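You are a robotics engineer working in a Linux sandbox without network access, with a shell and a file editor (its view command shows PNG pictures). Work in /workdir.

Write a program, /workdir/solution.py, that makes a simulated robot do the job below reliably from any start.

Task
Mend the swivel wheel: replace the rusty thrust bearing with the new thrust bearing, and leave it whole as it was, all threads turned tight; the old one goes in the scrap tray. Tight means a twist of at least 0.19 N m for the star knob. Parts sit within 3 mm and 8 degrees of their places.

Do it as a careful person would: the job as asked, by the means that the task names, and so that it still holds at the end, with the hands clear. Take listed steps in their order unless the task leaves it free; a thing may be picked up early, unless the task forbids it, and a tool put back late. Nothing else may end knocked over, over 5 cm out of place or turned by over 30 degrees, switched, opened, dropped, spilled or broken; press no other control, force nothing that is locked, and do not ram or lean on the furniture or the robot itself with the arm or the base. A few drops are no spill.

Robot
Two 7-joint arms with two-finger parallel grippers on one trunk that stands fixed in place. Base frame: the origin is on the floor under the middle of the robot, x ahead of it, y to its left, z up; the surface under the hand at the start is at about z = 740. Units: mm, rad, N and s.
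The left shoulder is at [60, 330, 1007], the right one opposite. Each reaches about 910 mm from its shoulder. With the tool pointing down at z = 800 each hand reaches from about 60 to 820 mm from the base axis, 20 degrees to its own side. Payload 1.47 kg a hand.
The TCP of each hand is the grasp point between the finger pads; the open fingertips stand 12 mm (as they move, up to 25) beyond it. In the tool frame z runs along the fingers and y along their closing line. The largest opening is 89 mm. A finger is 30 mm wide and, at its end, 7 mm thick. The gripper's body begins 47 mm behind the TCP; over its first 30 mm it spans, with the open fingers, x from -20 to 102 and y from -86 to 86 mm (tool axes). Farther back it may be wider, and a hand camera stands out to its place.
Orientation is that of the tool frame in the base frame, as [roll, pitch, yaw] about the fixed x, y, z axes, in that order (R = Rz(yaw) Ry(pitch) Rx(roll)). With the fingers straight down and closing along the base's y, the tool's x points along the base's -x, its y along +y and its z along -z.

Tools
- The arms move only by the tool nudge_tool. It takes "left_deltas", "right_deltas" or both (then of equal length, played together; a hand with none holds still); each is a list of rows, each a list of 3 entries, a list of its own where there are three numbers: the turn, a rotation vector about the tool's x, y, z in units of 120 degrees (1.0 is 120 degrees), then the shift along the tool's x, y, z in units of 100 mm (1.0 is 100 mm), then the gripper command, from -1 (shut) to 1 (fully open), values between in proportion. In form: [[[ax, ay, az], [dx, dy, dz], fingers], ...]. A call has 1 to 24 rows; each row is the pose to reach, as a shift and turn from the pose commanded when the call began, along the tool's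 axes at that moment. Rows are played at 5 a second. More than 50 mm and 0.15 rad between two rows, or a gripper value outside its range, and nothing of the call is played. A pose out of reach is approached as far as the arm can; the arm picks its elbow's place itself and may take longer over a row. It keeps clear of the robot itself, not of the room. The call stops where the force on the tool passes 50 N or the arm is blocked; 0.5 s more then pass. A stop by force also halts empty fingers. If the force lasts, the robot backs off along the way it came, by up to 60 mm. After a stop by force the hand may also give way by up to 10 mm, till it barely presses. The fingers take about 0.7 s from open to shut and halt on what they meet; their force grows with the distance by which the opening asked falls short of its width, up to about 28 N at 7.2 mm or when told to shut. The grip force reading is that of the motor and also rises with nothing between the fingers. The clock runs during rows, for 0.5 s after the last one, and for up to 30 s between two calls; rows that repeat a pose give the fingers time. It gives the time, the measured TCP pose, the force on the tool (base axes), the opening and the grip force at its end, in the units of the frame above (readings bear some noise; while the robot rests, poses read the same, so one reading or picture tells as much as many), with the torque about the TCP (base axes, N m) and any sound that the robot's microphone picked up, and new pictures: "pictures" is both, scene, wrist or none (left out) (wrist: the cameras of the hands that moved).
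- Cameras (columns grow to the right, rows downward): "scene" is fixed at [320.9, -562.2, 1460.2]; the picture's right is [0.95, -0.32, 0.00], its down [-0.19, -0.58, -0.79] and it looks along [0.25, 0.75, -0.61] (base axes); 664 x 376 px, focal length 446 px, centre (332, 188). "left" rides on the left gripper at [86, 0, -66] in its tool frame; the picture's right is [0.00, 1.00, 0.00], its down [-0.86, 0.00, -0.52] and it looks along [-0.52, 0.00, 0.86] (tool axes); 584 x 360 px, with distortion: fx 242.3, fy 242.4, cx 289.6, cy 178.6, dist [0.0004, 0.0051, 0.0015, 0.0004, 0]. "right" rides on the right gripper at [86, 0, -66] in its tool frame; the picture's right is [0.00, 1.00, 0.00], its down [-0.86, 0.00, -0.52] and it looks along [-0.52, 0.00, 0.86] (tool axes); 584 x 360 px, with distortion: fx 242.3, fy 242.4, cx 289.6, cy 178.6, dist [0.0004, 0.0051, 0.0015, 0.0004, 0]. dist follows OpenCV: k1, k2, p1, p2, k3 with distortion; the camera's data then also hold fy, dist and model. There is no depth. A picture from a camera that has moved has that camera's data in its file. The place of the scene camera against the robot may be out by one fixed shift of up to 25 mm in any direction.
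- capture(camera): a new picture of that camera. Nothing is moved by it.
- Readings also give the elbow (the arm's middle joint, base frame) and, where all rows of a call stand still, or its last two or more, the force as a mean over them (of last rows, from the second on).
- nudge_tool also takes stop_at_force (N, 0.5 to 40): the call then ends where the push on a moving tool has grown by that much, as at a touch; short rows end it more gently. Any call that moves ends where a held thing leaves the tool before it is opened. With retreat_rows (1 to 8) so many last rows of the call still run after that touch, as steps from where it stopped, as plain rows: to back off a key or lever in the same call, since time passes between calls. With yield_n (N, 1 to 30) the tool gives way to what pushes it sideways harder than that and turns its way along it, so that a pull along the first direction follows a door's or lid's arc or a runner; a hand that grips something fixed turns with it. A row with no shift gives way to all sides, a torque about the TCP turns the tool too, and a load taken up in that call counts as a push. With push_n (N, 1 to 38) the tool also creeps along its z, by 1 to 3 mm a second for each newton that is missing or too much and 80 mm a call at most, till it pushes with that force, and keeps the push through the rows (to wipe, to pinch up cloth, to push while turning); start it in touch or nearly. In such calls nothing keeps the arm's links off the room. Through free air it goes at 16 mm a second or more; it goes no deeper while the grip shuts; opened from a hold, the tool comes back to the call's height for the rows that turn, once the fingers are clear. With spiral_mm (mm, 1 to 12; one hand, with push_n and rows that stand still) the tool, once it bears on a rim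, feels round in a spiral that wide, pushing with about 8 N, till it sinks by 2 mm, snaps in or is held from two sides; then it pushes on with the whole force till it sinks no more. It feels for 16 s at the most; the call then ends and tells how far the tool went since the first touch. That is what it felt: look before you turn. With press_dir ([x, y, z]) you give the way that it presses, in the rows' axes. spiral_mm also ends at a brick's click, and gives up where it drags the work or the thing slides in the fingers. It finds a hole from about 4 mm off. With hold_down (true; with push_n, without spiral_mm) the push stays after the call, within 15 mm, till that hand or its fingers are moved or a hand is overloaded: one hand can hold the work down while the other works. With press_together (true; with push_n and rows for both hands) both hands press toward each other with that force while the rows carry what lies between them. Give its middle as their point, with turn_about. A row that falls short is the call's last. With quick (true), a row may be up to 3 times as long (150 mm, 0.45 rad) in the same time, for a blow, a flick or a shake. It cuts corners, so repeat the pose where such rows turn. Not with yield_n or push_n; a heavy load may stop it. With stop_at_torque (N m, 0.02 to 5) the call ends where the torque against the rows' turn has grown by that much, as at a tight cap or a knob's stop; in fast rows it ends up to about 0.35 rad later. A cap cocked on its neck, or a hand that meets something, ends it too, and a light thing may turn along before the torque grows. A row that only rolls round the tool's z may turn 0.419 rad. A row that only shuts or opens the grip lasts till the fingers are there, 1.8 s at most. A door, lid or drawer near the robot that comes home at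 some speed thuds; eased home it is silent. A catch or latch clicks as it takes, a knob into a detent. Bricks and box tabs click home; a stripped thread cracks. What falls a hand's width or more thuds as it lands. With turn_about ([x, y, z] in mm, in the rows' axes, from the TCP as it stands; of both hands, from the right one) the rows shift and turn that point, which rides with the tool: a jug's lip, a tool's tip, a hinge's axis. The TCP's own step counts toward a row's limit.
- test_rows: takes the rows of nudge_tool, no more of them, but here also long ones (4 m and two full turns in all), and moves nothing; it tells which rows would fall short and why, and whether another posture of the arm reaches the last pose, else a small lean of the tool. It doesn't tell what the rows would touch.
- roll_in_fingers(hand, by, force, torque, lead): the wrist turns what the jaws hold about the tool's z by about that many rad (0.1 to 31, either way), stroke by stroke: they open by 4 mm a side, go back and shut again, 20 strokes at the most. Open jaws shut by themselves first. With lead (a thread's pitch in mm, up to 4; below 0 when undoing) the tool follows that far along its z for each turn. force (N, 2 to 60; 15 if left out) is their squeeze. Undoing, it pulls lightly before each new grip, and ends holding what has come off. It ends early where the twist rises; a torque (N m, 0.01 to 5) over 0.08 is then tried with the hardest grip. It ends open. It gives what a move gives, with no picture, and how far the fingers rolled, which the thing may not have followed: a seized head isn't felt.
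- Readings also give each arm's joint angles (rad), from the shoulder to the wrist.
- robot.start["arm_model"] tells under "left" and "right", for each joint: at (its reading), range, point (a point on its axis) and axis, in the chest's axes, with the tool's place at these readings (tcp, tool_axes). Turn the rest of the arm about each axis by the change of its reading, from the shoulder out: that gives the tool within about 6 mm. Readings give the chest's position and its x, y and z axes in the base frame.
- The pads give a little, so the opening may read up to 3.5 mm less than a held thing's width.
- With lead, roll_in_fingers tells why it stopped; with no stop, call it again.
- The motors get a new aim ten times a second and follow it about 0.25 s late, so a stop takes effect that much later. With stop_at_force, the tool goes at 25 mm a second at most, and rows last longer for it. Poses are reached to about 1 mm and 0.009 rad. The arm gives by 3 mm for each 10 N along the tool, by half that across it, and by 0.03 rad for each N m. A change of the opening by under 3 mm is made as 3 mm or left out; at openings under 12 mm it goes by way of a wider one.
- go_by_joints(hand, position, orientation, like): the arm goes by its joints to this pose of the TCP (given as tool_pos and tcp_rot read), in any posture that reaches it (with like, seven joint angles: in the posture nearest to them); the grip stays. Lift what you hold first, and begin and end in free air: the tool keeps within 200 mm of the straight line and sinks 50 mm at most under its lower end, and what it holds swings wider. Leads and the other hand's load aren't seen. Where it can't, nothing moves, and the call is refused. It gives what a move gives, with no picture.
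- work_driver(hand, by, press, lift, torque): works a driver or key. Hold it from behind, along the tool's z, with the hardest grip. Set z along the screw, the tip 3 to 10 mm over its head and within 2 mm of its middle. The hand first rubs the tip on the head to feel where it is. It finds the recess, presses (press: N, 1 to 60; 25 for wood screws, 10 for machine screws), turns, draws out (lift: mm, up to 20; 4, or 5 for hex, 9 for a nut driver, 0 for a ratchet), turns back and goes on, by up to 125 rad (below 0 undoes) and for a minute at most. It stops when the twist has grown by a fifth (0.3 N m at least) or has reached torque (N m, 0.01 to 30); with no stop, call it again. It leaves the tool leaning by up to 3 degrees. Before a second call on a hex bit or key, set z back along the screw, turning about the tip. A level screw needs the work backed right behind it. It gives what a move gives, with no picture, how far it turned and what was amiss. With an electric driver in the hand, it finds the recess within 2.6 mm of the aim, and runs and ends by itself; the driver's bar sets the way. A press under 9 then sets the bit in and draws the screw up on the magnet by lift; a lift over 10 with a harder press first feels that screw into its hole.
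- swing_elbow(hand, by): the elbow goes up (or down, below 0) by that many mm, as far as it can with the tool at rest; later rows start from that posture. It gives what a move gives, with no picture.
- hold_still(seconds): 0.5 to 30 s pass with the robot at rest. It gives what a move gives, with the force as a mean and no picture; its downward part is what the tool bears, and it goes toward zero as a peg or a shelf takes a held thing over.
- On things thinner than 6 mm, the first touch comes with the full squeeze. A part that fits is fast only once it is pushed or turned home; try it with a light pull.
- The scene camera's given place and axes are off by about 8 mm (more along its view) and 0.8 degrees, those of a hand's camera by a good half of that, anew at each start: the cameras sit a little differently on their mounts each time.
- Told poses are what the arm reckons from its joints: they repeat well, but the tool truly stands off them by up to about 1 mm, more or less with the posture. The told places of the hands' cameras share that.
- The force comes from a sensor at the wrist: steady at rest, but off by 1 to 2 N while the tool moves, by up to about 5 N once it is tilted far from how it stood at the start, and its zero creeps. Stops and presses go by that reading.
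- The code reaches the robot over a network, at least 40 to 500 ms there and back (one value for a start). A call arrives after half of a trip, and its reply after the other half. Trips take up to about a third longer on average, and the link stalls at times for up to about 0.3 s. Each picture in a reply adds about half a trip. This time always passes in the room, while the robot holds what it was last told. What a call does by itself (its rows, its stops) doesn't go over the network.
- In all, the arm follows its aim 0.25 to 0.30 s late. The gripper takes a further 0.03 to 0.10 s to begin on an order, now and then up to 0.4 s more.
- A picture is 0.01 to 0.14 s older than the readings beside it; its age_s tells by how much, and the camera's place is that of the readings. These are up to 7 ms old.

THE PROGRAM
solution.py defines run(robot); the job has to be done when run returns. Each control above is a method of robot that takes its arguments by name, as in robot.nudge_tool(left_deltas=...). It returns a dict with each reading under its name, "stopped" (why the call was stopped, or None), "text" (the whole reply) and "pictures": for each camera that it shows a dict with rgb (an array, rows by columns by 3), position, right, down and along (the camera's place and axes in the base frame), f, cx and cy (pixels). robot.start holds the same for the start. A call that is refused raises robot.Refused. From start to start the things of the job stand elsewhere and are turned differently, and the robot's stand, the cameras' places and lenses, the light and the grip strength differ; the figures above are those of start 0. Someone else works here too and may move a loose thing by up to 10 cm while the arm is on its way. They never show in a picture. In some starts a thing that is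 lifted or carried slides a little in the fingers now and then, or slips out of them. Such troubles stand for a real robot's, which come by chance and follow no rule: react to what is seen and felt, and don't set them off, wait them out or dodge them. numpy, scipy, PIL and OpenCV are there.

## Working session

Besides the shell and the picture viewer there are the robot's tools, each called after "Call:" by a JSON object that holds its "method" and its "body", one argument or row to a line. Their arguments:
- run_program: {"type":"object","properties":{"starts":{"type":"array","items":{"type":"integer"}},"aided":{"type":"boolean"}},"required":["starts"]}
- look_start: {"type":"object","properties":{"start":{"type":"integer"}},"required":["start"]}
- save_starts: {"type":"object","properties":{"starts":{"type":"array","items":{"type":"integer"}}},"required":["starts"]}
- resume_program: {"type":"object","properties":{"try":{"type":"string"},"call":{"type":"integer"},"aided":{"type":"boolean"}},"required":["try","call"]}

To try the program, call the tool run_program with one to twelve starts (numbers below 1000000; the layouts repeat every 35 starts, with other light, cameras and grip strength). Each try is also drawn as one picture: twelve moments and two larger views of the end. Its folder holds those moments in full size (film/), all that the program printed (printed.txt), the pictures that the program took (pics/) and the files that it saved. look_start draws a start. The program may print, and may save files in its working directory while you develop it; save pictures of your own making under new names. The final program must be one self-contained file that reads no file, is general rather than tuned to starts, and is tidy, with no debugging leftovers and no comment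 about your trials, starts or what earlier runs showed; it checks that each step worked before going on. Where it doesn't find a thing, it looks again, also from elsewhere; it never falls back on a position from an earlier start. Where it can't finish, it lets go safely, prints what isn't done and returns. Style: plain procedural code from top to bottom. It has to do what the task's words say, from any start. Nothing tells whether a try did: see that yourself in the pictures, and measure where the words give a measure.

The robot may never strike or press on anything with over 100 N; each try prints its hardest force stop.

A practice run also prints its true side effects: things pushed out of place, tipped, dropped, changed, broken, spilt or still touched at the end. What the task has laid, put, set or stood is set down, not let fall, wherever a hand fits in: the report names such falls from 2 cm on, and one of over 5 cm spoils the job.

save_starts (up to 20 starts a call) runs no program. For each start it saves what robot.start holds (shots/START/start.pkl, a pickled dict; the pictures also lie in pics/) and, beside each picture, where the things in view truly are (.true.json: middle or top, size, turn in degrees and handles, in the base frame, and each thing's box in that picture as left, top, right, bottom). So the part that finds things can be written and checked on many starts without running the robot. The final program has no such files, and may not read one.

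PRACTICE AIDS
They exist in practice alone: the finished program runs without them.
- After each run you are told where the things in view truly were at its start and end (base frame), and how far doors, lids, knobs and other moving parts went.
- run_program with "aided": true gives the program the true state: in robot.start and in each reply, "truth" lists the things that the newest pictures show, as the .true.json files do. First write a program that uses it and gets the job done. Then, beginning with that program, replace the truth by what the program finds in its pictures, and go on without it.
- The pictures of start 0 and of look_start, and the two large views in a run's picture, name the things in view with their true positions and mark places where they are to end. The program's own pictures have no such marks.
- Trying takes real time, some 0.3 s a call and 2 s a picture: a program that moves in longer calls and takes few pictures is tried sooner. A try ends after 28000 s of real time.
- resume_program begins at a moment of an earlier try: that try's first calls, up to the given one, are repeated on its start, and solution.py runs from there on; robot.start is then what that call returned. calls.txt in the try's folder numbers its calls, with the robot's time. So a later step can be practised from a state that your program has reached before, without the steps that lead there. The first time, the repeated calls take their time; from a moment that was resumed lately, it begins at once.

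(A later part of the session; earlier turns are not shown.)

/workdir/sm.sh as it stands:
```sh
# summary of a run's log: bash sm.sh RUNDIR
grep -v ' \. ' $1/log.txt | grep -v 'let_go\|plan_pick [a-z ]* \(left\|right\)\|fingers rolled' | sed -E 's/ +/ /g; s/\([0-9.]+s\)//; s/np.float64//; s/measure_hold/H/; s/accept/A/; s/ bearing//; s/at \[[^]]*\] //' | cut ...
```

```bash
cd /workdir; awk '$1>=88 && $1<=104' runs/014_start21/log.txt | sed -E 's/ +/ /g; s/stopped in row [0-9]+ \([a-z]+ hand\): //' | cut -c1-230; echo; grep -A42 "transfer ('new bearing'" runs/014_start23/log.txt | sed -E 's/ +/ /g; s/F \[.*//' | cut -c1-150
```

```text
 88 383.4 . l 18 {'stop_at_force': 10} [617.6 149.3 985.9 y180 l-0.77] w 39.9 F [ 0. -0.2 -1.1] Tz 0.02 
 89 384.6 . l 1 {'pictures': 'wrist'} [617.4 149.1 985.5 y180 l-0.77] w 39.9 F [ 0.1 -0.1 -0.8] Tz 0.02 
 89 384.6 = measure_hold rusty bearing [0.61, 0.66, 0.62] mid [-12.5 0. 22.3] up -0.77 at [624. 149.1 960.8] tilt 0 ERR [0. 0.1 0.8] ttilt 0 (0.2s)
 89 384.6 put ('rusty bearing', 'tray')
 90 386.8 . l 2 [617.9 101.5 984.2 y189 l-0.78] w 39.9 F [-0.2 0.1 -0.5] Tz -0.03 
 91 389.0 . l 5 [620.3 -2.5 907.8 y210 l-0.77] w 39.9 F [-0.1 -0.1 -0.8] Tz 0.01 
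 92 390.5 . l 4 [619.9 -13.8 895.8 y212 l-0.77] w 39.9 F [ 0.1 -1. -1.3] Tz 0.12 
 92 390.5 TEXT left hand out of reach, approached as far as the arm can: row 1 (row 1: joint 1 at its end (1 is at the shoulder); short by 12.0 mm and 0.035 rad) | left joints allow a turn about the tool's z of: [4.887, -1.047]
 92 390.5 !! put the arm doesn't reach that far
 92 390.5 back_off 
 93 392.7 . l 5 {'stop_at_force': 10} [621.0 -11.4 916.6 y212 l-0.77] w 39.9 F [ 0. 0.2 -0.9] Tz -0.01 
 93 392.7 put ('rusty bearing', 'tray')
 94 394.2 . l 4 [620.9 -11.5 916.4 y212 l-0.77] w 39.9 F [ 0. 0.4 -0.8] Tz -0.02 
 94 394.2 TEXT left hand out of reach, approached as far as the arm can: row 1 (row 1: joint 1 at its end (1 is at the shoulder); short by 29.0 mm and 0.052 rad) | left joints allow a turn about the tool's z of: [4.887, -1.047]
 94 394.2 !! put the arm doesn't reach that far
 94 394.2 back_off 
 95 396.5 . l 5 {'stop_at_force': 10} [621.2 -10.3 936.6 y212 l-0.77] w 39.9 F [ 0. -0.3 -0.8] Tz 0.03 
 95 396.5 put ('rusty bearing', 'tray')
 96 398.0 . l 5 [621.2 -10.2 936.5 y212 l-0.77] w 39.9 F [-0.1 -0.2 -0.9] Tz 0.02 
 96 398.0 TEXT left hand out of reach, approached as far as the arm can: row 1 (row 1: joint 1 at its end (1 is at the shoulder); short by 27.0 mm and 0.035 rad) | left joints allow a turn about the tool's z of: [4.887, -1.047]
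 96 398.0 !! put the arm doesn't reach that far
 96 398.0 back_off 
 97 399.6 . l 5 {'stop_at_force': 10} [622.1 -8.5 942.5 y212 l-0.77] w 39.9 F [-0.4 0.1 -0.7] Tz -0.03 
 97 399.6 TEXT left hand out of reach, approached as far as the arm can: row 2 (row 2: joint 1 at its end (1 is at the shoulder); short by 3.0 mm and 0.0 rad) | left joints allow a turn about the tool's z of: [4.887, -1.047]
 97 399.6 put ('rusty bearing', 'tray')
 98 401.1 . l 5 [622.0 -8.6 940.9 y212 l-0.77] w 39.9 F [ 0.1 0.4 -0.9] Tz -0.02 
 98 401.1 TEXT left hand out of reach, approached as far as the arm can: row 1 (row 1: joint 1 at its end (1 is at the shoulder); short by 26.0 mm and 0.035 rad) | left joints allow a turn about the tool's z of: [4.887, -1.047]
 98 401.1 !! put the arm doesn't reach that far
 98 401.1 back_off 
 99 403.1 . l 5 {'stop_at_force': 10} [622.2 -6.4 957.4 y213 l-0.77] w 39.9 F [ 0.1 0. -0.5] Tz 0.01 
 99 403.1 TEXT left hand out of reach, approached as far as the arm can: row 5 (row 5: joint 1 at its end (1 is at the shoulder); short by 4.0 mm and 0.0 rad) | left joints allow a turn about the tool's z of: [4.887, -1.047]
 99 403.1 put ('rusty bearing', 'tray')
100 404.6 . l 5 [622.3 -6.4 957.2 y213 l-0.77] w 39.9 F [ 0.1 0.1 -0.5] Tz 0.00 
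100 404.6 TEXT left hand out of reach, approached as far as the arm can: row 1 (row 1: joint 1 at its end (1 is at the shoulder); short by 29.0 mm and 0.035 rad) | left joints allow a turn about the tool's z of: [4.887, -1.047]
100 404.6 !! put the arm doesn't reach that far
100 404.6 back_off 
101 406.1 . l 5 {'stop_at_force': 10} [622.8 -4.9 962.1 y213 l-0.76] w 39.9 F [ 0.1 -0.1 -0.9] Tz 0.02 
101 406.1 TEXT left hand out of reach, approached as far as the arm can: row 2 (row 2: joint 1 at its end (1 is at the shoulder); short by 3.0 mm and 0.0 rad) | left joints allow a turn about the tool's z of: [4.887, -1.047]
101 406.1 put ('rusty bearing', 'tray')
102 407.5 . l 6 [622.4 -4.7 960.9 y213 l-0.76] w 39.9 F [-0.2 -0.1 -0.8] Tz 0.00 
102 407.5 TEXT left hand out of reach, approached as far as the arm can: row 1 (row 1: joint 1 at its end (1 is at the shoulder); short by 25.0 mm and 0.035 rad) | left joints allow a turn about the tool's z of: [4.887, -1.047]
102 407.5 !! put the arm doesn't reach that far
102 407.5 back_off 
103 409.0 . l 5 {'stop_at_force': 10} [623.4 -3.2 966.0 y213 l-0.76] w 39.9 F [ 0.2 -0.6 -0.6] Tz 0.07 
103 409.0 TEXT left hand out of reach, approached as far as the arm can: row 2 (row 2: joint 1 at its end (1 is at the shoulder); short by 4.0 mm and 0.0 rad) | left joints allow a turn about the tool's z of: [4.887, -1.047]
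103 409.0 put ('rusty bearing', 'tray')
104 410.4 . l 6 [623.5 -3.0 964.7 y214 l-0.77] w 39.9 F [-0.3 -0.3 -0.8] Tz 0.02 
104 410.4 TEXT left hand out of reach, approached as far as the arm can: row 1 (row 1: joint 1 at its end (1 is at the shoulder); short by 25.0 mm and 0.035 rad) | left joints allow a turn about the tool's z of: [4.887, -1.047]
104 410.4 !! put the arm doesn't reach that far
104 410.4 back_off 

 94 340.7 transfer ('new bearing', 'stem')
 94 340.7 pick ('new bearing', 'stem')
 94 340.7 = plan_pick new bearing right [498.5 -69.7 781.8 y-0 l0.30] w 39.0 (0.5s)
 95 343.0 . r 2 [563.7 -245.6 863.8 y334 l0.56] w 56.6 
 96 344.1 . r 2 [549.7 -202.4 902.4 y340 l0.49] w 56.6 
 97 345.4 . r 3 [516.5 -118.8 900.2 y353 l0.37] w 56.6 
 98 346.6 . r 2 [500.8 -76.4 891.6 y359 l0.31] w 56.6 
 99 347.9 . r 3 [499.3 -70.1 826.9 y360 l0.31] w 56.6 
100 348.8 . r 1 {'pictures': 'wrist'} [499.2 -70.0 827.4 y360 l0.31] w 56.6 
100 348.8 = accept new bearing False share 0.66 col 0.14 at [496.3 -69.7 757.7] tilt 0 ERR [-0.7 0.3 -0.3] ttilt 0 [0.66] (0.0s)
100 348.8 = accept new bearing False share 0.66 col 0.14 at [496.3 -69.7 757.7] tilt 0 ERR [-0.7 0.3 -0.3] ttilt 0 [0.66] (0.0s)
100 348.8 find ('new bearing',)
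101 350.7 . r 3 [461.7 -71.4 889.3 y360 l-0.00] w 56.6 
102 351.6 . r 1 {'pictures': 'wrist'} [461.4 -71.0 888.8 y360 l-0.00] w 56.6 
102 351.6 = accept new bearing True share 0.70 col 0.58 at [496. -69.5 757.2] tilt 0 ERR [-1. 0.5 -0.8] ttilt 0 [0.7] (0.0s)
102 351.6 = plan_pick new bearing right [498.9 -69.5 781.2 y-0 l0.30] w 39.0 (0.4s)
102 351.6 = plan_pick new bearing right [498.9 -69.5 781.2 y-0 l0.30] w 39.0 (0.5s)
103 354.2 . r 3 [498.8 -68.9 826.1 y360 l0.30] w 56.6 
104 355.1 . r 1 {'pictures': 'wrist'} [499.3 -69.4 826.2 y360 l0.30] w 56.6 
104 355.1 = accept new bearing False share 0.65 col 0.15 at [496.7 -69.9 757.6] tilt 0 ERR [-0.3 0.1 -0.4] ttilt 0 [0.65] (0.0s)
104 355.1 = accept new bearing False share 0.66 col 0.15 at [496.6 -69.9 757.6] tilt 0 ERR [-0.4 0.1 -0.4] ttilt 0 [0.66] (0.0s)
104 355.1 find ('new bearing',)
105 357.0 . r 3 [461.2 -71.1 889.7 y360 l-0.00] w 56.6 
106 357.9 . r 1 {'pictures': 'wrist'} [461.7 -71.1 889.4 y360 l-0.00] w 56.6 
106 357.9 = accept new bearing True share 0.63 col 0.58 at [495.9 -69.9 757.2] tilt 0 ERR [-1.1 0.1 -0.8] ttilt 0 [0.63] (0.0s)
106 357.9 = plan_pick new bearing right [498.8 -69.9 781.2 y-0 l0.30] w 39.0 (0.5s)
106 357.9 = plan_pick new bearing right [498.8 -69.9 781.2 y-0 l0.30] w 39.0 (0.5s)
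107 360.6 . r 3 [498.8 -69.6 826.7 y360 l0.30] w 56.6 
108 361.6 . r 1 {'pictures': 'wrist'} [498.6 -69.9 826.6 y360 l0.30] w 56.6 
108 361.6 = accept new bearing False share 0.64 col 0.13 at [496.7 -69.7 757.6] tilt 0 ERR [-0.3 0.3 -0.4] ttilt 0 [0.64] (0.0s)
108 361.6 = accept new bearing False share 0.64 col 0.13 at [496.7 -69.7 757.6] tilt 0 ERR [-0.3 0.3 -0.4] ttilt 0 [0.64] (0.0s)
108 361.6 find ('new bearing',)
109 363.4 . r 3 [461.7 -71.7 888.6 y360 l0.00] w 56.6 
110 364.4 . r 1 {'pictures': 'wrist'} [461.6 -71.4 888.8 y360 l0.00] w 56.6 
110 364.4 = accept new bearing True share 0.71 col 0.57 at [496. -69.5 757.2] tilt 0 ERR [-1. 0.5 -0.8] ttilt 0 [0.71] (0.0s)
110 364.4 = plan_pick new bearing right [498.8 -69.5 781.2 y-0 l0.30] w 39.0 (0.5s)
110 364.4 = plan_pick new bearing right [498.8 -69.5 781.2 y-0 l0.30] w 39.0 (0.5s)
111 367.0 . r 3 [499.0 -69.8 825.8 y360 l0.30] w 56.6 
112 368.0 . r 1 {'pictures': 'wrist'} [499.1 -70.1 825.9 y360 l0.30] w 56.6 
112 368.0 = accept new bearing False share 0.65 col 0.13 at [496.7 -69.7 757.9] tilt 0 ERR [-0.3 0.3 -0.1] ttilt 0 [0.65] (0.0s)
112 368.0 = accept new bearing False share 0.66 col 0.13 at [496.7 -69.8 757.9] tilt 0 ERR [-0.3 0.2 -0.1] ttilt 0 [0.66] (0.0s)
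112 368.0 find ('new bearing',)
113 369.9 . r 3 [461.5 -71.3 889.3 y360 l0.00] w 56.6 
```

```bash
cd /workdir && for d in runs/014*; do echo $d; grep "= calibrate\|= measure_stack" $d/log.txt | sed -E 's/ +/ /g; s/np.float64//' | cut -c1-150; grep -c "spiral" $d/log.txt; grep "plan_pick rusty" $d/log.txt | tail -1 | sed -E 's/ +/ /g'; grep "TEXT" $d/log.txt | grep -v "fingers rolled" | sed -E 's/ +/ /g' | cut -c1-170 | head -4; done
```

```text
runs/014_start1
 6 10.1 = calibrate [ 76.1 1.1 -59.8] (0.7s)
 14 27.1 = measure_stack (True, [0.84], (array([574.6, 0.2, 865.3]), (-0.1), 'at [573.1 0.2 945.1] tilt 0 ERR [-1.9 0.2 0.1] ttilt 0')) (0.6s)
0
107 392.0 = plan_pick rusty bearing right [309.8 59.8 766.7 y-30 l0.00] w 39.4 (0.9s)
runs/014_start21
 6 12.5 = calibrate [ 83.9 1.2 -65. ] (0.5s)
 14 31.9 = measure_stack (True, [0.81], (array([624.9, 150.2, 866.5]), (-0.2), 'at [623.4 150.2 946.3] tilt 0 ERR [-1.6 0.2 1.3] ttilt 0')) (0.6s)
0
 84 370.7 = plan_pick rusty bearing left [617.4 150.2 896.7 y-180 l-0.78] w 39.4 (0.6s)
 16 37.3 TEXT left hand out of reach, approached as far as the arm can: row 6 (row 6: joint 1 at its end (1 is at the shoulder); short by 6.0 mm and 0.035 rad) | left joi
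 17 38.8 TEXT left hand out of reach, approached as far as the arm can: row 1 (row 1: joint 1 at its end (1 is at the shoulder); short by 10.0 mm and 0.07 rad) | left joi
 92 390.5 TEXT left hand out of reach, approached as far as the arm can: row 1 (row 1: joint 1 at its end (1 is at the shoulder); short by 12.0 mm and 0.035 rad) | left j
 94 394.2 TEXT left hand out of reach, approached as far as the arm can: row 1 (row 1: joint 1 at its end (1 is at the shoulder); short by 29.0 mm and 0.052 rad) | left j
runs/014_start23
 6 9.8 = calibrate [ 84.3 1.6 -62.8] (0.6s)
 14 25.3 = measure_stack (True, [0.86], (array([573.6, -49.5, 864.6]), (-0.3), 'at [572.1 -49.5 944.5] tilt 0 ERR [-2.9 0.5 -0.5] ttilt 0')) (0.6s)
0
 79 312.7 = plan_pick rusty bearing right [570.2 -49.0 895.6 y-15 l0.60] w 39.3 (0.5s)
runs/014_start3
 6 10.5 = calibrate [ 88.1 3.1 -62.5] (0.5s)
 14 26.0 = measure_stack (True, [0.92], (array([574.9, 99.9, 866.3]), (0.1), 'at [573.5 99.9 946.1] tilt 0 ERR [-1.5 -0.1 1.1] ttilt 0')) (0.6s)
0
 84 336.1 = plan_pick rusty bearing left [567.1 99.9 896.5 y-180 l-0.78] w 39.4 (0.6s)
runs/014_start7
 6 10.6 = calibrate [ 89.4 -2.1 -68.4] (0.6s)
 14 28.4 = measure_stack (True, [0.88], (array([675. , 49.8, 865.7]), (0.2), 'at [673.5 49.8 945.5] tilt 0 ERR [-1.5 -0.2 0.5] ttilt 0')) (0.6s)
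0
 83 352.3 = plan_pick rusty bearing left [666.7 49.2 895.9 y-180 l-0.78] w 39.4 (0.5s)
runs/014_start9
 6 11.6 = calibrate [ 82.7 -1.4 -58.5] (0.5s)
 14 30.8 = measure_stack (True, [0.84], (array([675.3, -50.1, 867.2]), (-0.1), 'at [673.8 -50.1 947.1] tilt 0 ERR [-1.2 -0.1 2.1] ttilt 0')) (0.6s)
1
106 416.4 = plan_pick rusty bearing right [490.1 139.5 768.8 y-30 l0.00] w 39.4 (0.8s)
```

```bash
cd /workdir && wc -l main.py && sed -n 1,420p main.py
```

```text
1214 main.py
"""Mend the swivel wheel: swap its rusty thrust bearing for the new one.

The hand cameras are first set right against the robot's own fingers. Parts are then found by laying
their outlines on the pictures' edges, and are moved one at a time; each move is checked by eye.
Lengths are in mm. A pose is a pair (rotation, origin). A hand's stance is (x, y, z, yaw, lean).
"""
import cv2
import numpy as np
from scipy.spatial.transform import Rotation

UP = np.array([0.0, 0.0, 1.0])
RAISE = np.array([0.0, 0.0, 1.0, 0.0, 0.0])
UNTURNED = np.eye(3)
SIDES = {"left": 1, "right": -1}

# Heights above the fork's plate.
TABLE, BOARD, STEM_TOP = -125.0, -113.0, 79.0
SEATS = {"rusty bearing": 0.0, "new bearing": 0.0, "bracket": 12.0, "collar": 54.0, "knob": 67.0}

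ROUGH_TABLE_HEIGHT = 740.0
THREAD_PITCH = 1.75
TIGHT = 0.3
LEANS = (0.0, 0.15, -0.15, 0.3, -0.3, 0.45, -0.45, 0.6, -0.6, -0.78, -0.95)
YAWS = np.radians(np.arange(0, 360, 15))

# The plan of the table, as a grid.
CELL = 2.0
GRID = np.stack(np.meshgrid(np.arange(100, 1000, CELL), np.arange(-700, 700, CELL), indexing="ij"), -1)

job = {}


class Mishap(Exception):
    """A step went wrong, and may be tried again."""


class OutOfReach(Mishap):
    """The arm didn't get to where it was sent, though nothing was in its way."""


# ---------------------------------------------------------------- shapes


def unit(vectors):
    return vectors / np.maximum(np.linalg.norm(vectors, axis=-1, keepdims=True), 1e-9)


def turn(axis, angle=1.0):
    return Rotation.from_rotvec(np.asarray(axis, float) * angle).as_matrix()


def turn_onto(source, target):
    """The least rotation that brings one direction onto another."""
    axis = np.cross(source, target)
    if np.linalg.norm(axis) < 1e-6:
        axis = np.cross(source, [0.0, 1.0, 1e-3])
    return turn(unit(axis), np.arccos(np.clip(unit(source) @ unit(target), -1, 1)))


def wrap(angle):
    return (angle + np.pi) % (2 * np.pi) - np.pi


def heading(vector):
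    return np.arctan2(vector[1], vector[0])


def lattice(xs, ys, zs):
    return np.stack(np.meshgrid(xs, ys, zs, indexing="ij"), -1).reshape(-1, 3).astype(float)


def placed(points, pose):
    return points @ pose[0].T + pose[1]


def chained(outer, inner):
    return outer[0] @ inner[0], placed(inner[1], outer)


def inverse(pose):
    return pose[0].T, -pose[1] @ pose[0]


def solid_edges(levels, hollow, smooth):
    """Sample the edges of a pile of outlines: point, direction, both faces' normals, and sharpness."""
    ahead = np.roll(levels, -1, axis=1)
    normals = unit(np.cross(ahead - levels + np.roll(ahead - levels, -1, axis=0),
                            np.roll(levels + ahead, -1, axis=0) - levels - ahead))
    above, below = normals.copy(), np.roll(normals, 1, axis=0)
    if not hollow:
        above[-1], below[0] = UP, -UP
    lines = [(levels[i, j], ahead[i, j], above[i, j], below[i, j], True)
             for i in range(len(levels)) for j in range(levels.shape[1])]
    lines += [(levels[i, j], levels[i + 1, j], normals[i, j], normals[i, j - 1], not smooth)
              for i in range(len(levels) - 1) for j in range(levels.shape[1])]
    samples = []
    for a, b, left, right, sharp in lines:
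        count = max(1, round(np.linalg.norm(b - a) / 2.5))
        for share in (np.arange(count) + 0.5) / count:
            samples.append([*(a + share * (b - a)), *unit(b - a), *left, *right, sharp and left @ right < 0.5])
    return np.array(samples)


def round_solid(profile, hole=0.0, lobes=0.0):
    """A solid of revolution from (radius, height) pairs; lobes gives it five bulges."""
    angles = np.linspace(0, 2 * np.pi, 60 if lobes else 40, endpoint=False)
    rings = list(profile) + ([(hole, profile[-1][1]), (hole, profile[0][1])] if hole else [])
    reach = np.array(rings)[:, :1] + lobes * np.cos(5 * angles)
    levels = np.stack([reach * np.cos(angles), reach * np.sin(angles), np.array(rings)[:, 1:] + 0 * reach], -1)
    return {"corners": levels[:len(profile)].reshape(-1, 3), "edges": solid_edges(levels, bool(hole), True),
            "profile": np.array(profile), "hole": hole, "lobes": lobes}


def box_solid(xs, ys, zs):
    (x0, x1), (y0, y1) = sorted(xs), sorted(ys)
    levels = np.array([[(x0, y0, z), (x1, y0, z), (x1, y1, z), (x0, y1, z)] for z in sorted(zs)], float)
    return {"corners": levels.reshape(-1, 3), "edges": solid_edges(levels, False, False)}


def inside(solids, points, margin):
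    """Which points lie deeper than margin in any of the solids."""
    hit = np.zeros(points.shape[:-1], bool)
    x, y, z = points[..., 0], points[..., 1], points[..., 2]
    for solid in solids:
        low, high = solid["corners"].min(0) + margin, solid["corners"].max(0) - margin
        within = (z > low[2]) & (z < high[2])
        if "profile" in solid:
            radius = np.hypot(x, y)
            reach = np.interp(z, solid["profile"][:, 1], solid["profile"][:, 0]) - margin
            if solid["lobes"]:
                reach = reach + solid["lobes"] * np.cos(5 * np.arctan2(y, x))
            hit |= within & (radius < reach) & (radius > (solid["hole"] + margin if solid["hole"] else -1))
        else:
            hit |= within & (x > low[0]) & (x < high[0]) & (y > low[1]) & (y < high[1])
    return hit


def shape(solids, colour, creases=False, **traits):
    """Join solids to one shape; creases says that its inner edges show in a picture."""
    edges = [solid["edges"][~inside([other for other in solids if other is not solid], solid["edges"][:, :3], -0.1)]
             for solid in solids]
    return {"solids": solids, "hulls": [solid["corners"] for solid in solids], "edges": np.vstack(edges),
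            "corners": np.vstack([solid["corners"] for solid in solids]), "colour": colour, "creases": creases, **traits}


def ring(radius, hole, colour):
    """A ring with its edges at the middle of their chamfers."""
    return shape([round_solid([(radius, 0.6), (radius, 11.4)], hole=hole)], colour, creases=True,
                 middle=np.array([0, 0, 6.0]), rests=[(0, 0, -1), (1, 0, 0)], symmetry=0)


# rests lists the ways a thing can lie (its downward direction, upright first); symmetry 0 is round.
THINGS = {
    "rusty bearing": ring(19.7, 8.4, "rust"),
    "new bearing": ring(19.5, 8.7, "grey"),
    "collar": ring(14.75, 8.2, "grey"),
    "bracket": shape([round_solid([(14.8, 0), (14.8, 42)], hole=8.6), box_solid((-2.5, 2.5), (14, 40.1), (0.1, 35.5)),
                      box_solid((-27.5, 27.5), (40.1, 43.8), (0.3, 41.5))], "blue", middle=np.array([0, 14.5, 25.0]),
                     rests=[(0, 0, -1), (0, 0, 1), (0, 1, 0), (0.956, -0.294, 0), (-0.956, -0.294, 0)], symmetry=1),
    "knob": shape([round_solid([(11.75, 0), (11.75, 12.75)]),
                   round_solid([(21.0, 12.75), (22.3, 14.25), (22.3, 22.4), (19.6, 25.7)], lobes=1.95)], "dark",
                  middle=np.array([0, 0, 19.0]), rests=[(0, 0, -1), (0, 0, 1), (-1, 0, 0), (-0.83, 0, -0.55)], symmetry=5),
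    "tray": shape([box_solid((-59, 59), (-59, 59), (0, 28))], "yellow",
                  middle=np.array([0, 0, 14.0]), rests=[(0, 0, -1)], symmetry=4),
}
TRAY_HULLS = [lattice((-60, 60), (-60, 60), (0, 4))] + [
    lattice(xs, ys, (0, 28)) for wall in ((-60, -57), (57, 60)) for xs, ys in ((wall, (-60, 60)), ((-60, 60), wall))]
# Round the stem: the board, the cradle with the fork, and the card that leans behind them.
BOARD_HULL = lattice((-110, 190), (-320, 320), (TABLE, BOARD))
FIXTURE_HULLS = [lattice((-35, 35), (-102, 27), (BOARD, 0))] + [
    lattice((205 + 30 * step, 440), (-320, 320), (TABLE, TABLE + 45 * (step + 1))) for step in range(6)]
STEM_CORE = lattice((-2, 2), (-2, 2), (0, STEM_TOP))
STEM_HULL = round_solid([(8, 0), (8, 66), (6, STEM_TOP)])["corners"]


def tip_reach(opening):
    """How far the fingertips stand beyond the TCP."""
    return float(np.interp(opening, [0, 27, 36, 45, 53, 67, 89], [24.5, 24.8, 24.3, 23.6, 22.4, 19.4, 12.2]))


def finger_shape(opening):
    """Both fingers as the hand's camera sees them, in the tool frame."""
    tip, gap = tip_reach(opening) - 2.55, opening / 2 - 0.15 - 0.005 * opening
    fingers = shape([box_solid((-width, width), (side * (gap + inner), side * (gap + outer)), (tip - back, tip - front))
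                     for side in (-1, 1) for width, inner, outer, front, back in
                     ((13.7, 0, 1.87, 0.3, 35.7), (15.1, 1.87, 7.2, 0, 50), (7.9, 6.2, 13.7, 9.7, 50))], "dark")
    edges = fingers["edges"]
    fingers["edges"] = edges[edges[:, 2] > tip - np.where(edges[:, 0] < 0, 38, 32)]
    return fingers


def gripper_hulls(opening):
    """The room that the hand needs, as boxes in the tool frame."""
    tip, gap = tip_reach(opening), opening / 2
    boxes = [((-20, 20), (-62, 62), (-80, -47)), ((-32, 32), (-62, 62), (-115, -80)), ((-62, -20), (-32, 32), (-118, -72)),
             ((-46, 46), (-62, 62), (-300, -115)), ((20, 104), (-26, 26), (-92, -47))]
    for side in (-1, 1):
        boxes += [((-width, width), (side * gap, side * (gap + thick)), heights) for width, thick, heights in
                  ((15, 7.5, (tip - 40, tip)), (9, 14, (tip - 40, tip - 11)), (20, 28, (tip - 50, tip - 35)), (20, 42, (-80, tip - 48)))]
    return [lattice(*box) for box in boxes]


def cloud(hulls):
    """Points all over the faces of boxes."""
    faces = []
    for hull in hulls:
        low, high = hull.min(0), hull.max(0)
        points = lattice(*(np.linspace(a, b, 2 + int((b - a) / 9)) for a, b in zip(low, high)))
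        faces.append(points[(np.isclose(points, low) | np.isclose(points, high)).any(1)])
    return np.vstack(faces)


# ---------------------------------------------------------------- pictures


def step_up(values, low, high):
    return np.clip((values - low) / (high - low), 0, 1).astype(np.float32)


def blur(image, sigma):
    return cv2.GaussianBlur(image.astype(np.float32), (0, 0), sigma)


def told_camera(picture):
    axes = np.array([picture["right"], picture["down"], picture["along"]], float).T
    return Rotation.from_matrix(axes).as_matrix(), np.array(picture["position"], float)


def make_view(picture, camera):
    """A picture with its camera's pose and its colour classes, judged against the wood round about."""
    rgb = blur(picture["rgb"], 0.7)
    logs = np.log(blur(rgb, 0.7) + 6)
    light, cool, red = logs.mean(2), logs[..., 2] - logs[..., 0], logs[..., 0] - logs[..., 1]
    wood = (cool < -0.25) & (cool > -1.2) & (light > np.percentile(light, 30))
    if wood.mean() < 0.05:
        wood = light > np.median(light)
    light, cool, red = (values - np.median(values[wood]) for values in (light, cool, red))
    wood = (np.abs(cool) < 0.2) & (np.abs(red) < 0.12) & (light > -1.2)
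    cooler = cool - blur(cool * wood, 20) / (blur(wood, 20) + 0.05)
    blue = step_up(cool, 0.85, 1.2)
    colours = {"wood": wood.astype(np.float32), "blue": blue,
               "dark": step_up(-light, 0.5, 1.2) * (1 - blue),
               "grey": step_up(cooler, 0.08, 0.25) * (1 - blue) * step_up(light, -1.4, -1.0),
               "rust": step_up(red, 0.25, 0.45),
               "yellow": step_up(-cool - red, 0.55, 0.9) * step_up(-red, -0.4, -0.25)}
    contrasts = {**colours, "blue": 2 * cool, "dark": 1.5 * (np.minimum(cool, 0.6) - light)}
    return {"rgb": rgb, "colours": colours, "contrasts": contrasts, "camera": camera, "free": np.ones(wood.shape, np.float32),
            "focal": np.array([picture["f"], picture.get("fy", picture["f"])]),
            "centre": np.array([picture["cx"], picture["cy"]]) - 0.5,
            "dist": np.array(picture.get("dist", np.zeros(5)), float)}


def project(view, points):
    local = (points - view["camera"][1]) @ view["camera"][0]
    depth = np.maximum(local[..., 2], 1.0)
    x, y = np.clip(local[..., 0] / depth, -3, 3), np.clip(local[..., 1] / depth, -3, 3)
    k1, k2, p1, p2, k3 = view["dist"]
    r2 = x * x + y * y
    radial = 1 + r2 * (k1 + r2 * (k2 + r2 * k3))
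    bent = np.stack([x * radial + 2 * p1 * x * y + p2 * (r2 + 2 * x * x),
                     y * radial + p1 * (r2 + 2 * y * y) + 2 * p2 * x * y], -1)
    return bent * view["focal"] + view["centre"]


def sample(image, pixels):
    if not pixels.size:
        return np.zeros(pixels.shape[:-1] + image.shape[2:])
    grid = np.ascontiguousarray(pixels.reshape(len(pixels), -1, 2), np.float32)
    return cv2.remap(image, grid, None, cv2.INTER_LINEAR).reshape(pixels.shape[:-1] + image.shape[2:])


def masked(view, hulls, pose):
    """The view without what these convex bodies cover."""
    cover = np.zeros(view["free"].shape, np.uint8)
    for hull in hulls:
        cv2.fillConvexPoly(cover, cv2.convexHull(np.round(project(view, placed(hull, pose))).astype(np.int32)), 1)
    return {**view, "free": view["free"] * (1 - cv2.dilate(cover, np.ones((5, 5), np.uint8)))}


def visible_edges(view, model, pose):
    """The model's edge points that the camera sees, with their pixels and outward normals."""
    edges = model["edges"]
    sight = unit((view["camera"][1] - pose[1]) @ pose[0] - edges[:, :3])
    left, right = (edges[:, 6:9] * sight).sum(1) > 0, (edges[:, 9:12] * sight).sum(1) > 0
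    keep = (left != right) | (left & right & (edges[:, 12] > 0) & model["creases"])
    edges, sight = edges[keep], sight[keep]
    steps = np.arange(1.0, 70.0, 2.0)
    if not model["creases"]:
        steps = np.r_[steps, -steps]
    edges = edges[~inside(model["solids"], edges[:, None, :3] + steps[:, None] * sight[:, None], 0.3).any(1)]
    points = placed(edges[:, :3], pose)
    pixels = project(view, points)
    normals = unit(project(view, points + edges[:, 3:6] @ pose[0].T) - pixels)[:, ::-1] * [1, -1]
    outward = project(view, points + (edges[:, 6:9] + edges[:, 9:12]) @ pose[0].T) - pixels
    return points, pixels, normals * np.where((normals * outward).sum(1) < 0, -1, 1)[:, None]


def find_edges(view, model, pixels, normals, span):
    """Look along each normal for the picture's edge: its offset in pixels, and how clear it is."""
    offsets = np.arange(-span - 1.0, span + 1.01, 0.5)
    line = pixels[:, None] + offsets[:, None] * normals[:, None]
    side = normals[:, None, ::-1] * [1, -1]
    tone = (sample(view["rgb"], line) + sample(view["rgb"], line + side) + sample(view["rgb"], line - side)) / 3
    slope = np.linalg.norm(tone[:, 2:] - tone[:, :-2], axis=2) / (tone.mean(axis=(1, 2))[:, None] + 25)
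    line, offsets = line[:, 1:-1], offsets[1:-1]
    worth = slope * np.exp(-0.5 * (offsets / span) ** 2) * sample(view["free"], line)
    if not model["creases"]:
        contrast, across = view["contrasts"][model["colour"]], 2.5 * normals[:, None]
        worth *= step_up(sample(contrast, line - across) - sample(contrast, line + across), 0, 0.5)
    worth = worth[:, 1:-1] * (slope[:, 1:-1] >= slope[:, :-2]) * (slope[:, 1:-1] >= slope[:, 2:])
    rows, best = np.arange(len(pixels)), worth.argmax(1) + 1
    before, peak, after = slope[rows, best - 1], slope[rows, best], slope[rows, best + 1]
    shift = np.clip(0.5 * (before - after) / np.minimum(before - 2 * peak + after, -1e-6), -0.5, 0.5)
    return offsets[best] + 0.5 * shift, step_up(worth.max(1), 0.02, 0.12)


def fit(sights, pose, freedom, pivot=None):
    """Move a pose till the models' edges lie on the pictures' edges; sights pairs views with models.

    freedom holds the shifts along, and turns about, the three axes that are to be expected.
    Returns the pose and the share of the edges that were found.
    """
    (rotation, origin), moved, share = pose, np.zeros(6), 0.0
    for span in (5, 4, 3, 2, 2):
        about = origin + rotation @ sights[0][1]["middle"] if pivot is None else pivot
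        slopes, gaps, weights, count = [], [], [], 0
        for view, model in sights:
            points, pixels, normals = visible_edges(view, model, (rotation, origin))
            free = sample(view["free"], pixels) > 0.99
            count += max(free.sum(), 0.5 * len(free))
            points, pixels, normals = points[free], pixels[free], normals[free]
            gap, weight = find_edges(view, model, pixels, normals, span)
            pull = np.stack([((project(view, points + 0.1 * axis) - pixels) * normals).sum(1) / 0.1 for axis in UNTURNED], 1)
            slopes.append(np.c_[pull, np.cross(points - about, pull)] * freedom)
            gaps.append(gap)
            weights.append(weight)
        slopes, gaps, weights = np.vstack(slopes), np.concatenate(gaps), np.concatenate(weights)
        change = np.zeros(6)
        for scale in np.geomspace(span, max(0.6, span / 4), 5):
            robust = 0.4 * weights / (1 + ((gaps - slopes @ change) / scale) ** 2) ** 2
            change = np.linalg.solve((slopes.T * robust) @ slopes + np.eye(6), slopes.T @ (robust * gaps) - moved)
        moved += change
        spin = turn((change * freedom)[3:])
        rotation, origin = spin @ rotation, about + spin @ (origin - about) + (change * freedom)[:3]
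        share = float(np.sum(weights * np.exp(-0.5 * ((gaps - slopes @ change) / 0.8) ** 2)) / max(count, 1))
    return (rotation, origin), share


def likeness(view, model, pose, shifts):
    """How well the picture shows the model's outline and colour, for each shift of the pose."""
    points, _, normals = visible_edges(view, model, pose)
    stride = 1 + len(points) // 90
    pixels, across = project(view, points[::stride] + shifts[:, None]), 2.2 * normals[::stride]
    inner, outer = sample(view["rgb"], pixels - across), sample(view["rgb"], pixels + across)
    edge = step_up(np.linalg.norm(inner - outer, axis=2) / ((inner + outer).mean(2) / 2 + 25), 0.05, 0.4)
    contrast = view["contrasts"][model["colour"]]
    parting = np.clip(sample(contrast, pixels - across) - sample(contrast, pixels + across), -1, 1)
    return ((edge + parting) * sample(view["free"], pixels)).mean(1)


def seek(view, model, poses, shifts, freedom):
    """Try each pose at each shift, refine the likeliest, and return the best fit."""
    tried = []
    for rotation, origin in poses:
        scores = likeness(view, model, (rotation, origin), shifts)
        tried.append((scores.max(), (rotation, origin + shifts[scores.argmax()])))
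    tried.sort(key=lambda entry: -entry[0])
    return max((fit([(view, model)], pose, freedom) for _, pose in tried[:6]), key=lambda entry: entry[1])


def spins(model, upright=True):
    """The turns about the vertical that give a thing another look."""
    period = 360 / model["symmetry"] if model["symmetry"] and upright else 1 if upright else 360
    return [turn(UP, np.radians(angle)) for angle in np.arange(0, period, 9)]


def resting(model, rotation, spot, level):
    """The pose of a thing that lies on this level with its middle over the spot."""
    origin = np.append(spot[:2], 0.0) - rotation @ model["middle"]
    origin[2] = level - (model["corners"] @ rotation[2]).min()
    return rotation, origin


def levels_at(spot):
    """The heights at which a thing may lie near this spot: on the table, on the board, or either."""
    flat = placed(spot, inverse(job["stack"]))[:2]
    depth = min(*(flat - BOARD_HULL.min(0)[:2]), *(BOARD_HULL.max(0)[:2] - flat))
    return [job["stack"][1][2] + level for level, likely in ((TABLE, depth < 20), (BOARD, depth > -20)) if likely]


def uncluttered(view, name):
    """The view without the fixtures and the other parts."""
    view = masked(view, [STEM_HULL] + FIXTURE_HULLS, job["stack"])
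    for other, pose in job["places"].items():
        if other not in (name, "tray"):
            view = masked(view, THINGS[other]["hulls"], pose)
    return view


def sightings(view, name):
    """Spots within reach where a patch of the thing's colour and size lies, the clearest first."""
    model = THINGS[name]
    radius = np.ptp(model["corners"][:, 0]) / 2 / CELL
    view = uncluttered(view, name)
    points = np.dstack([GRID, np.full(GRID.shape[:2], job["stack"][1][2] + (TABLE + BOARD) / 2 + model["middle"][2])])
    pixels = project(view, points)
    patch, wood = (blur(sample(view["colours"][colour] * view["free"], pixels), 0.5 * radius) for colour in (model["colour"], "wood"))
    rim = [np.round(2.3 * radius * turn(UP, angle)[0, :2]).astype(int) for angle in YAWS[::2]]
    alike, bare = (np.array([np.roll(image, step, (0, 1)) for step in rim]) for image in (patch, wood))
    score = (patch - 0.6 * alike.max(0) - alike.mean(0)) * (0.3 + bare.mean(0))
    span = np.min([np.linalg.norm(GRID - shoulder[:2], axis=2) for shoulder in job["shoulders"].values()], axis=0)
    peaks = (score > 0.06) & (score == cv2.dilate(score, np.ones((21, 21), np.uint8))) & (span < 780) & (GRID[..., 0] > 230)
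    return points[peaks][np.argsort(-score[peaks])]


# ---------------------------------------------------------------- moving


def order(control, **arguments):
    try:
```

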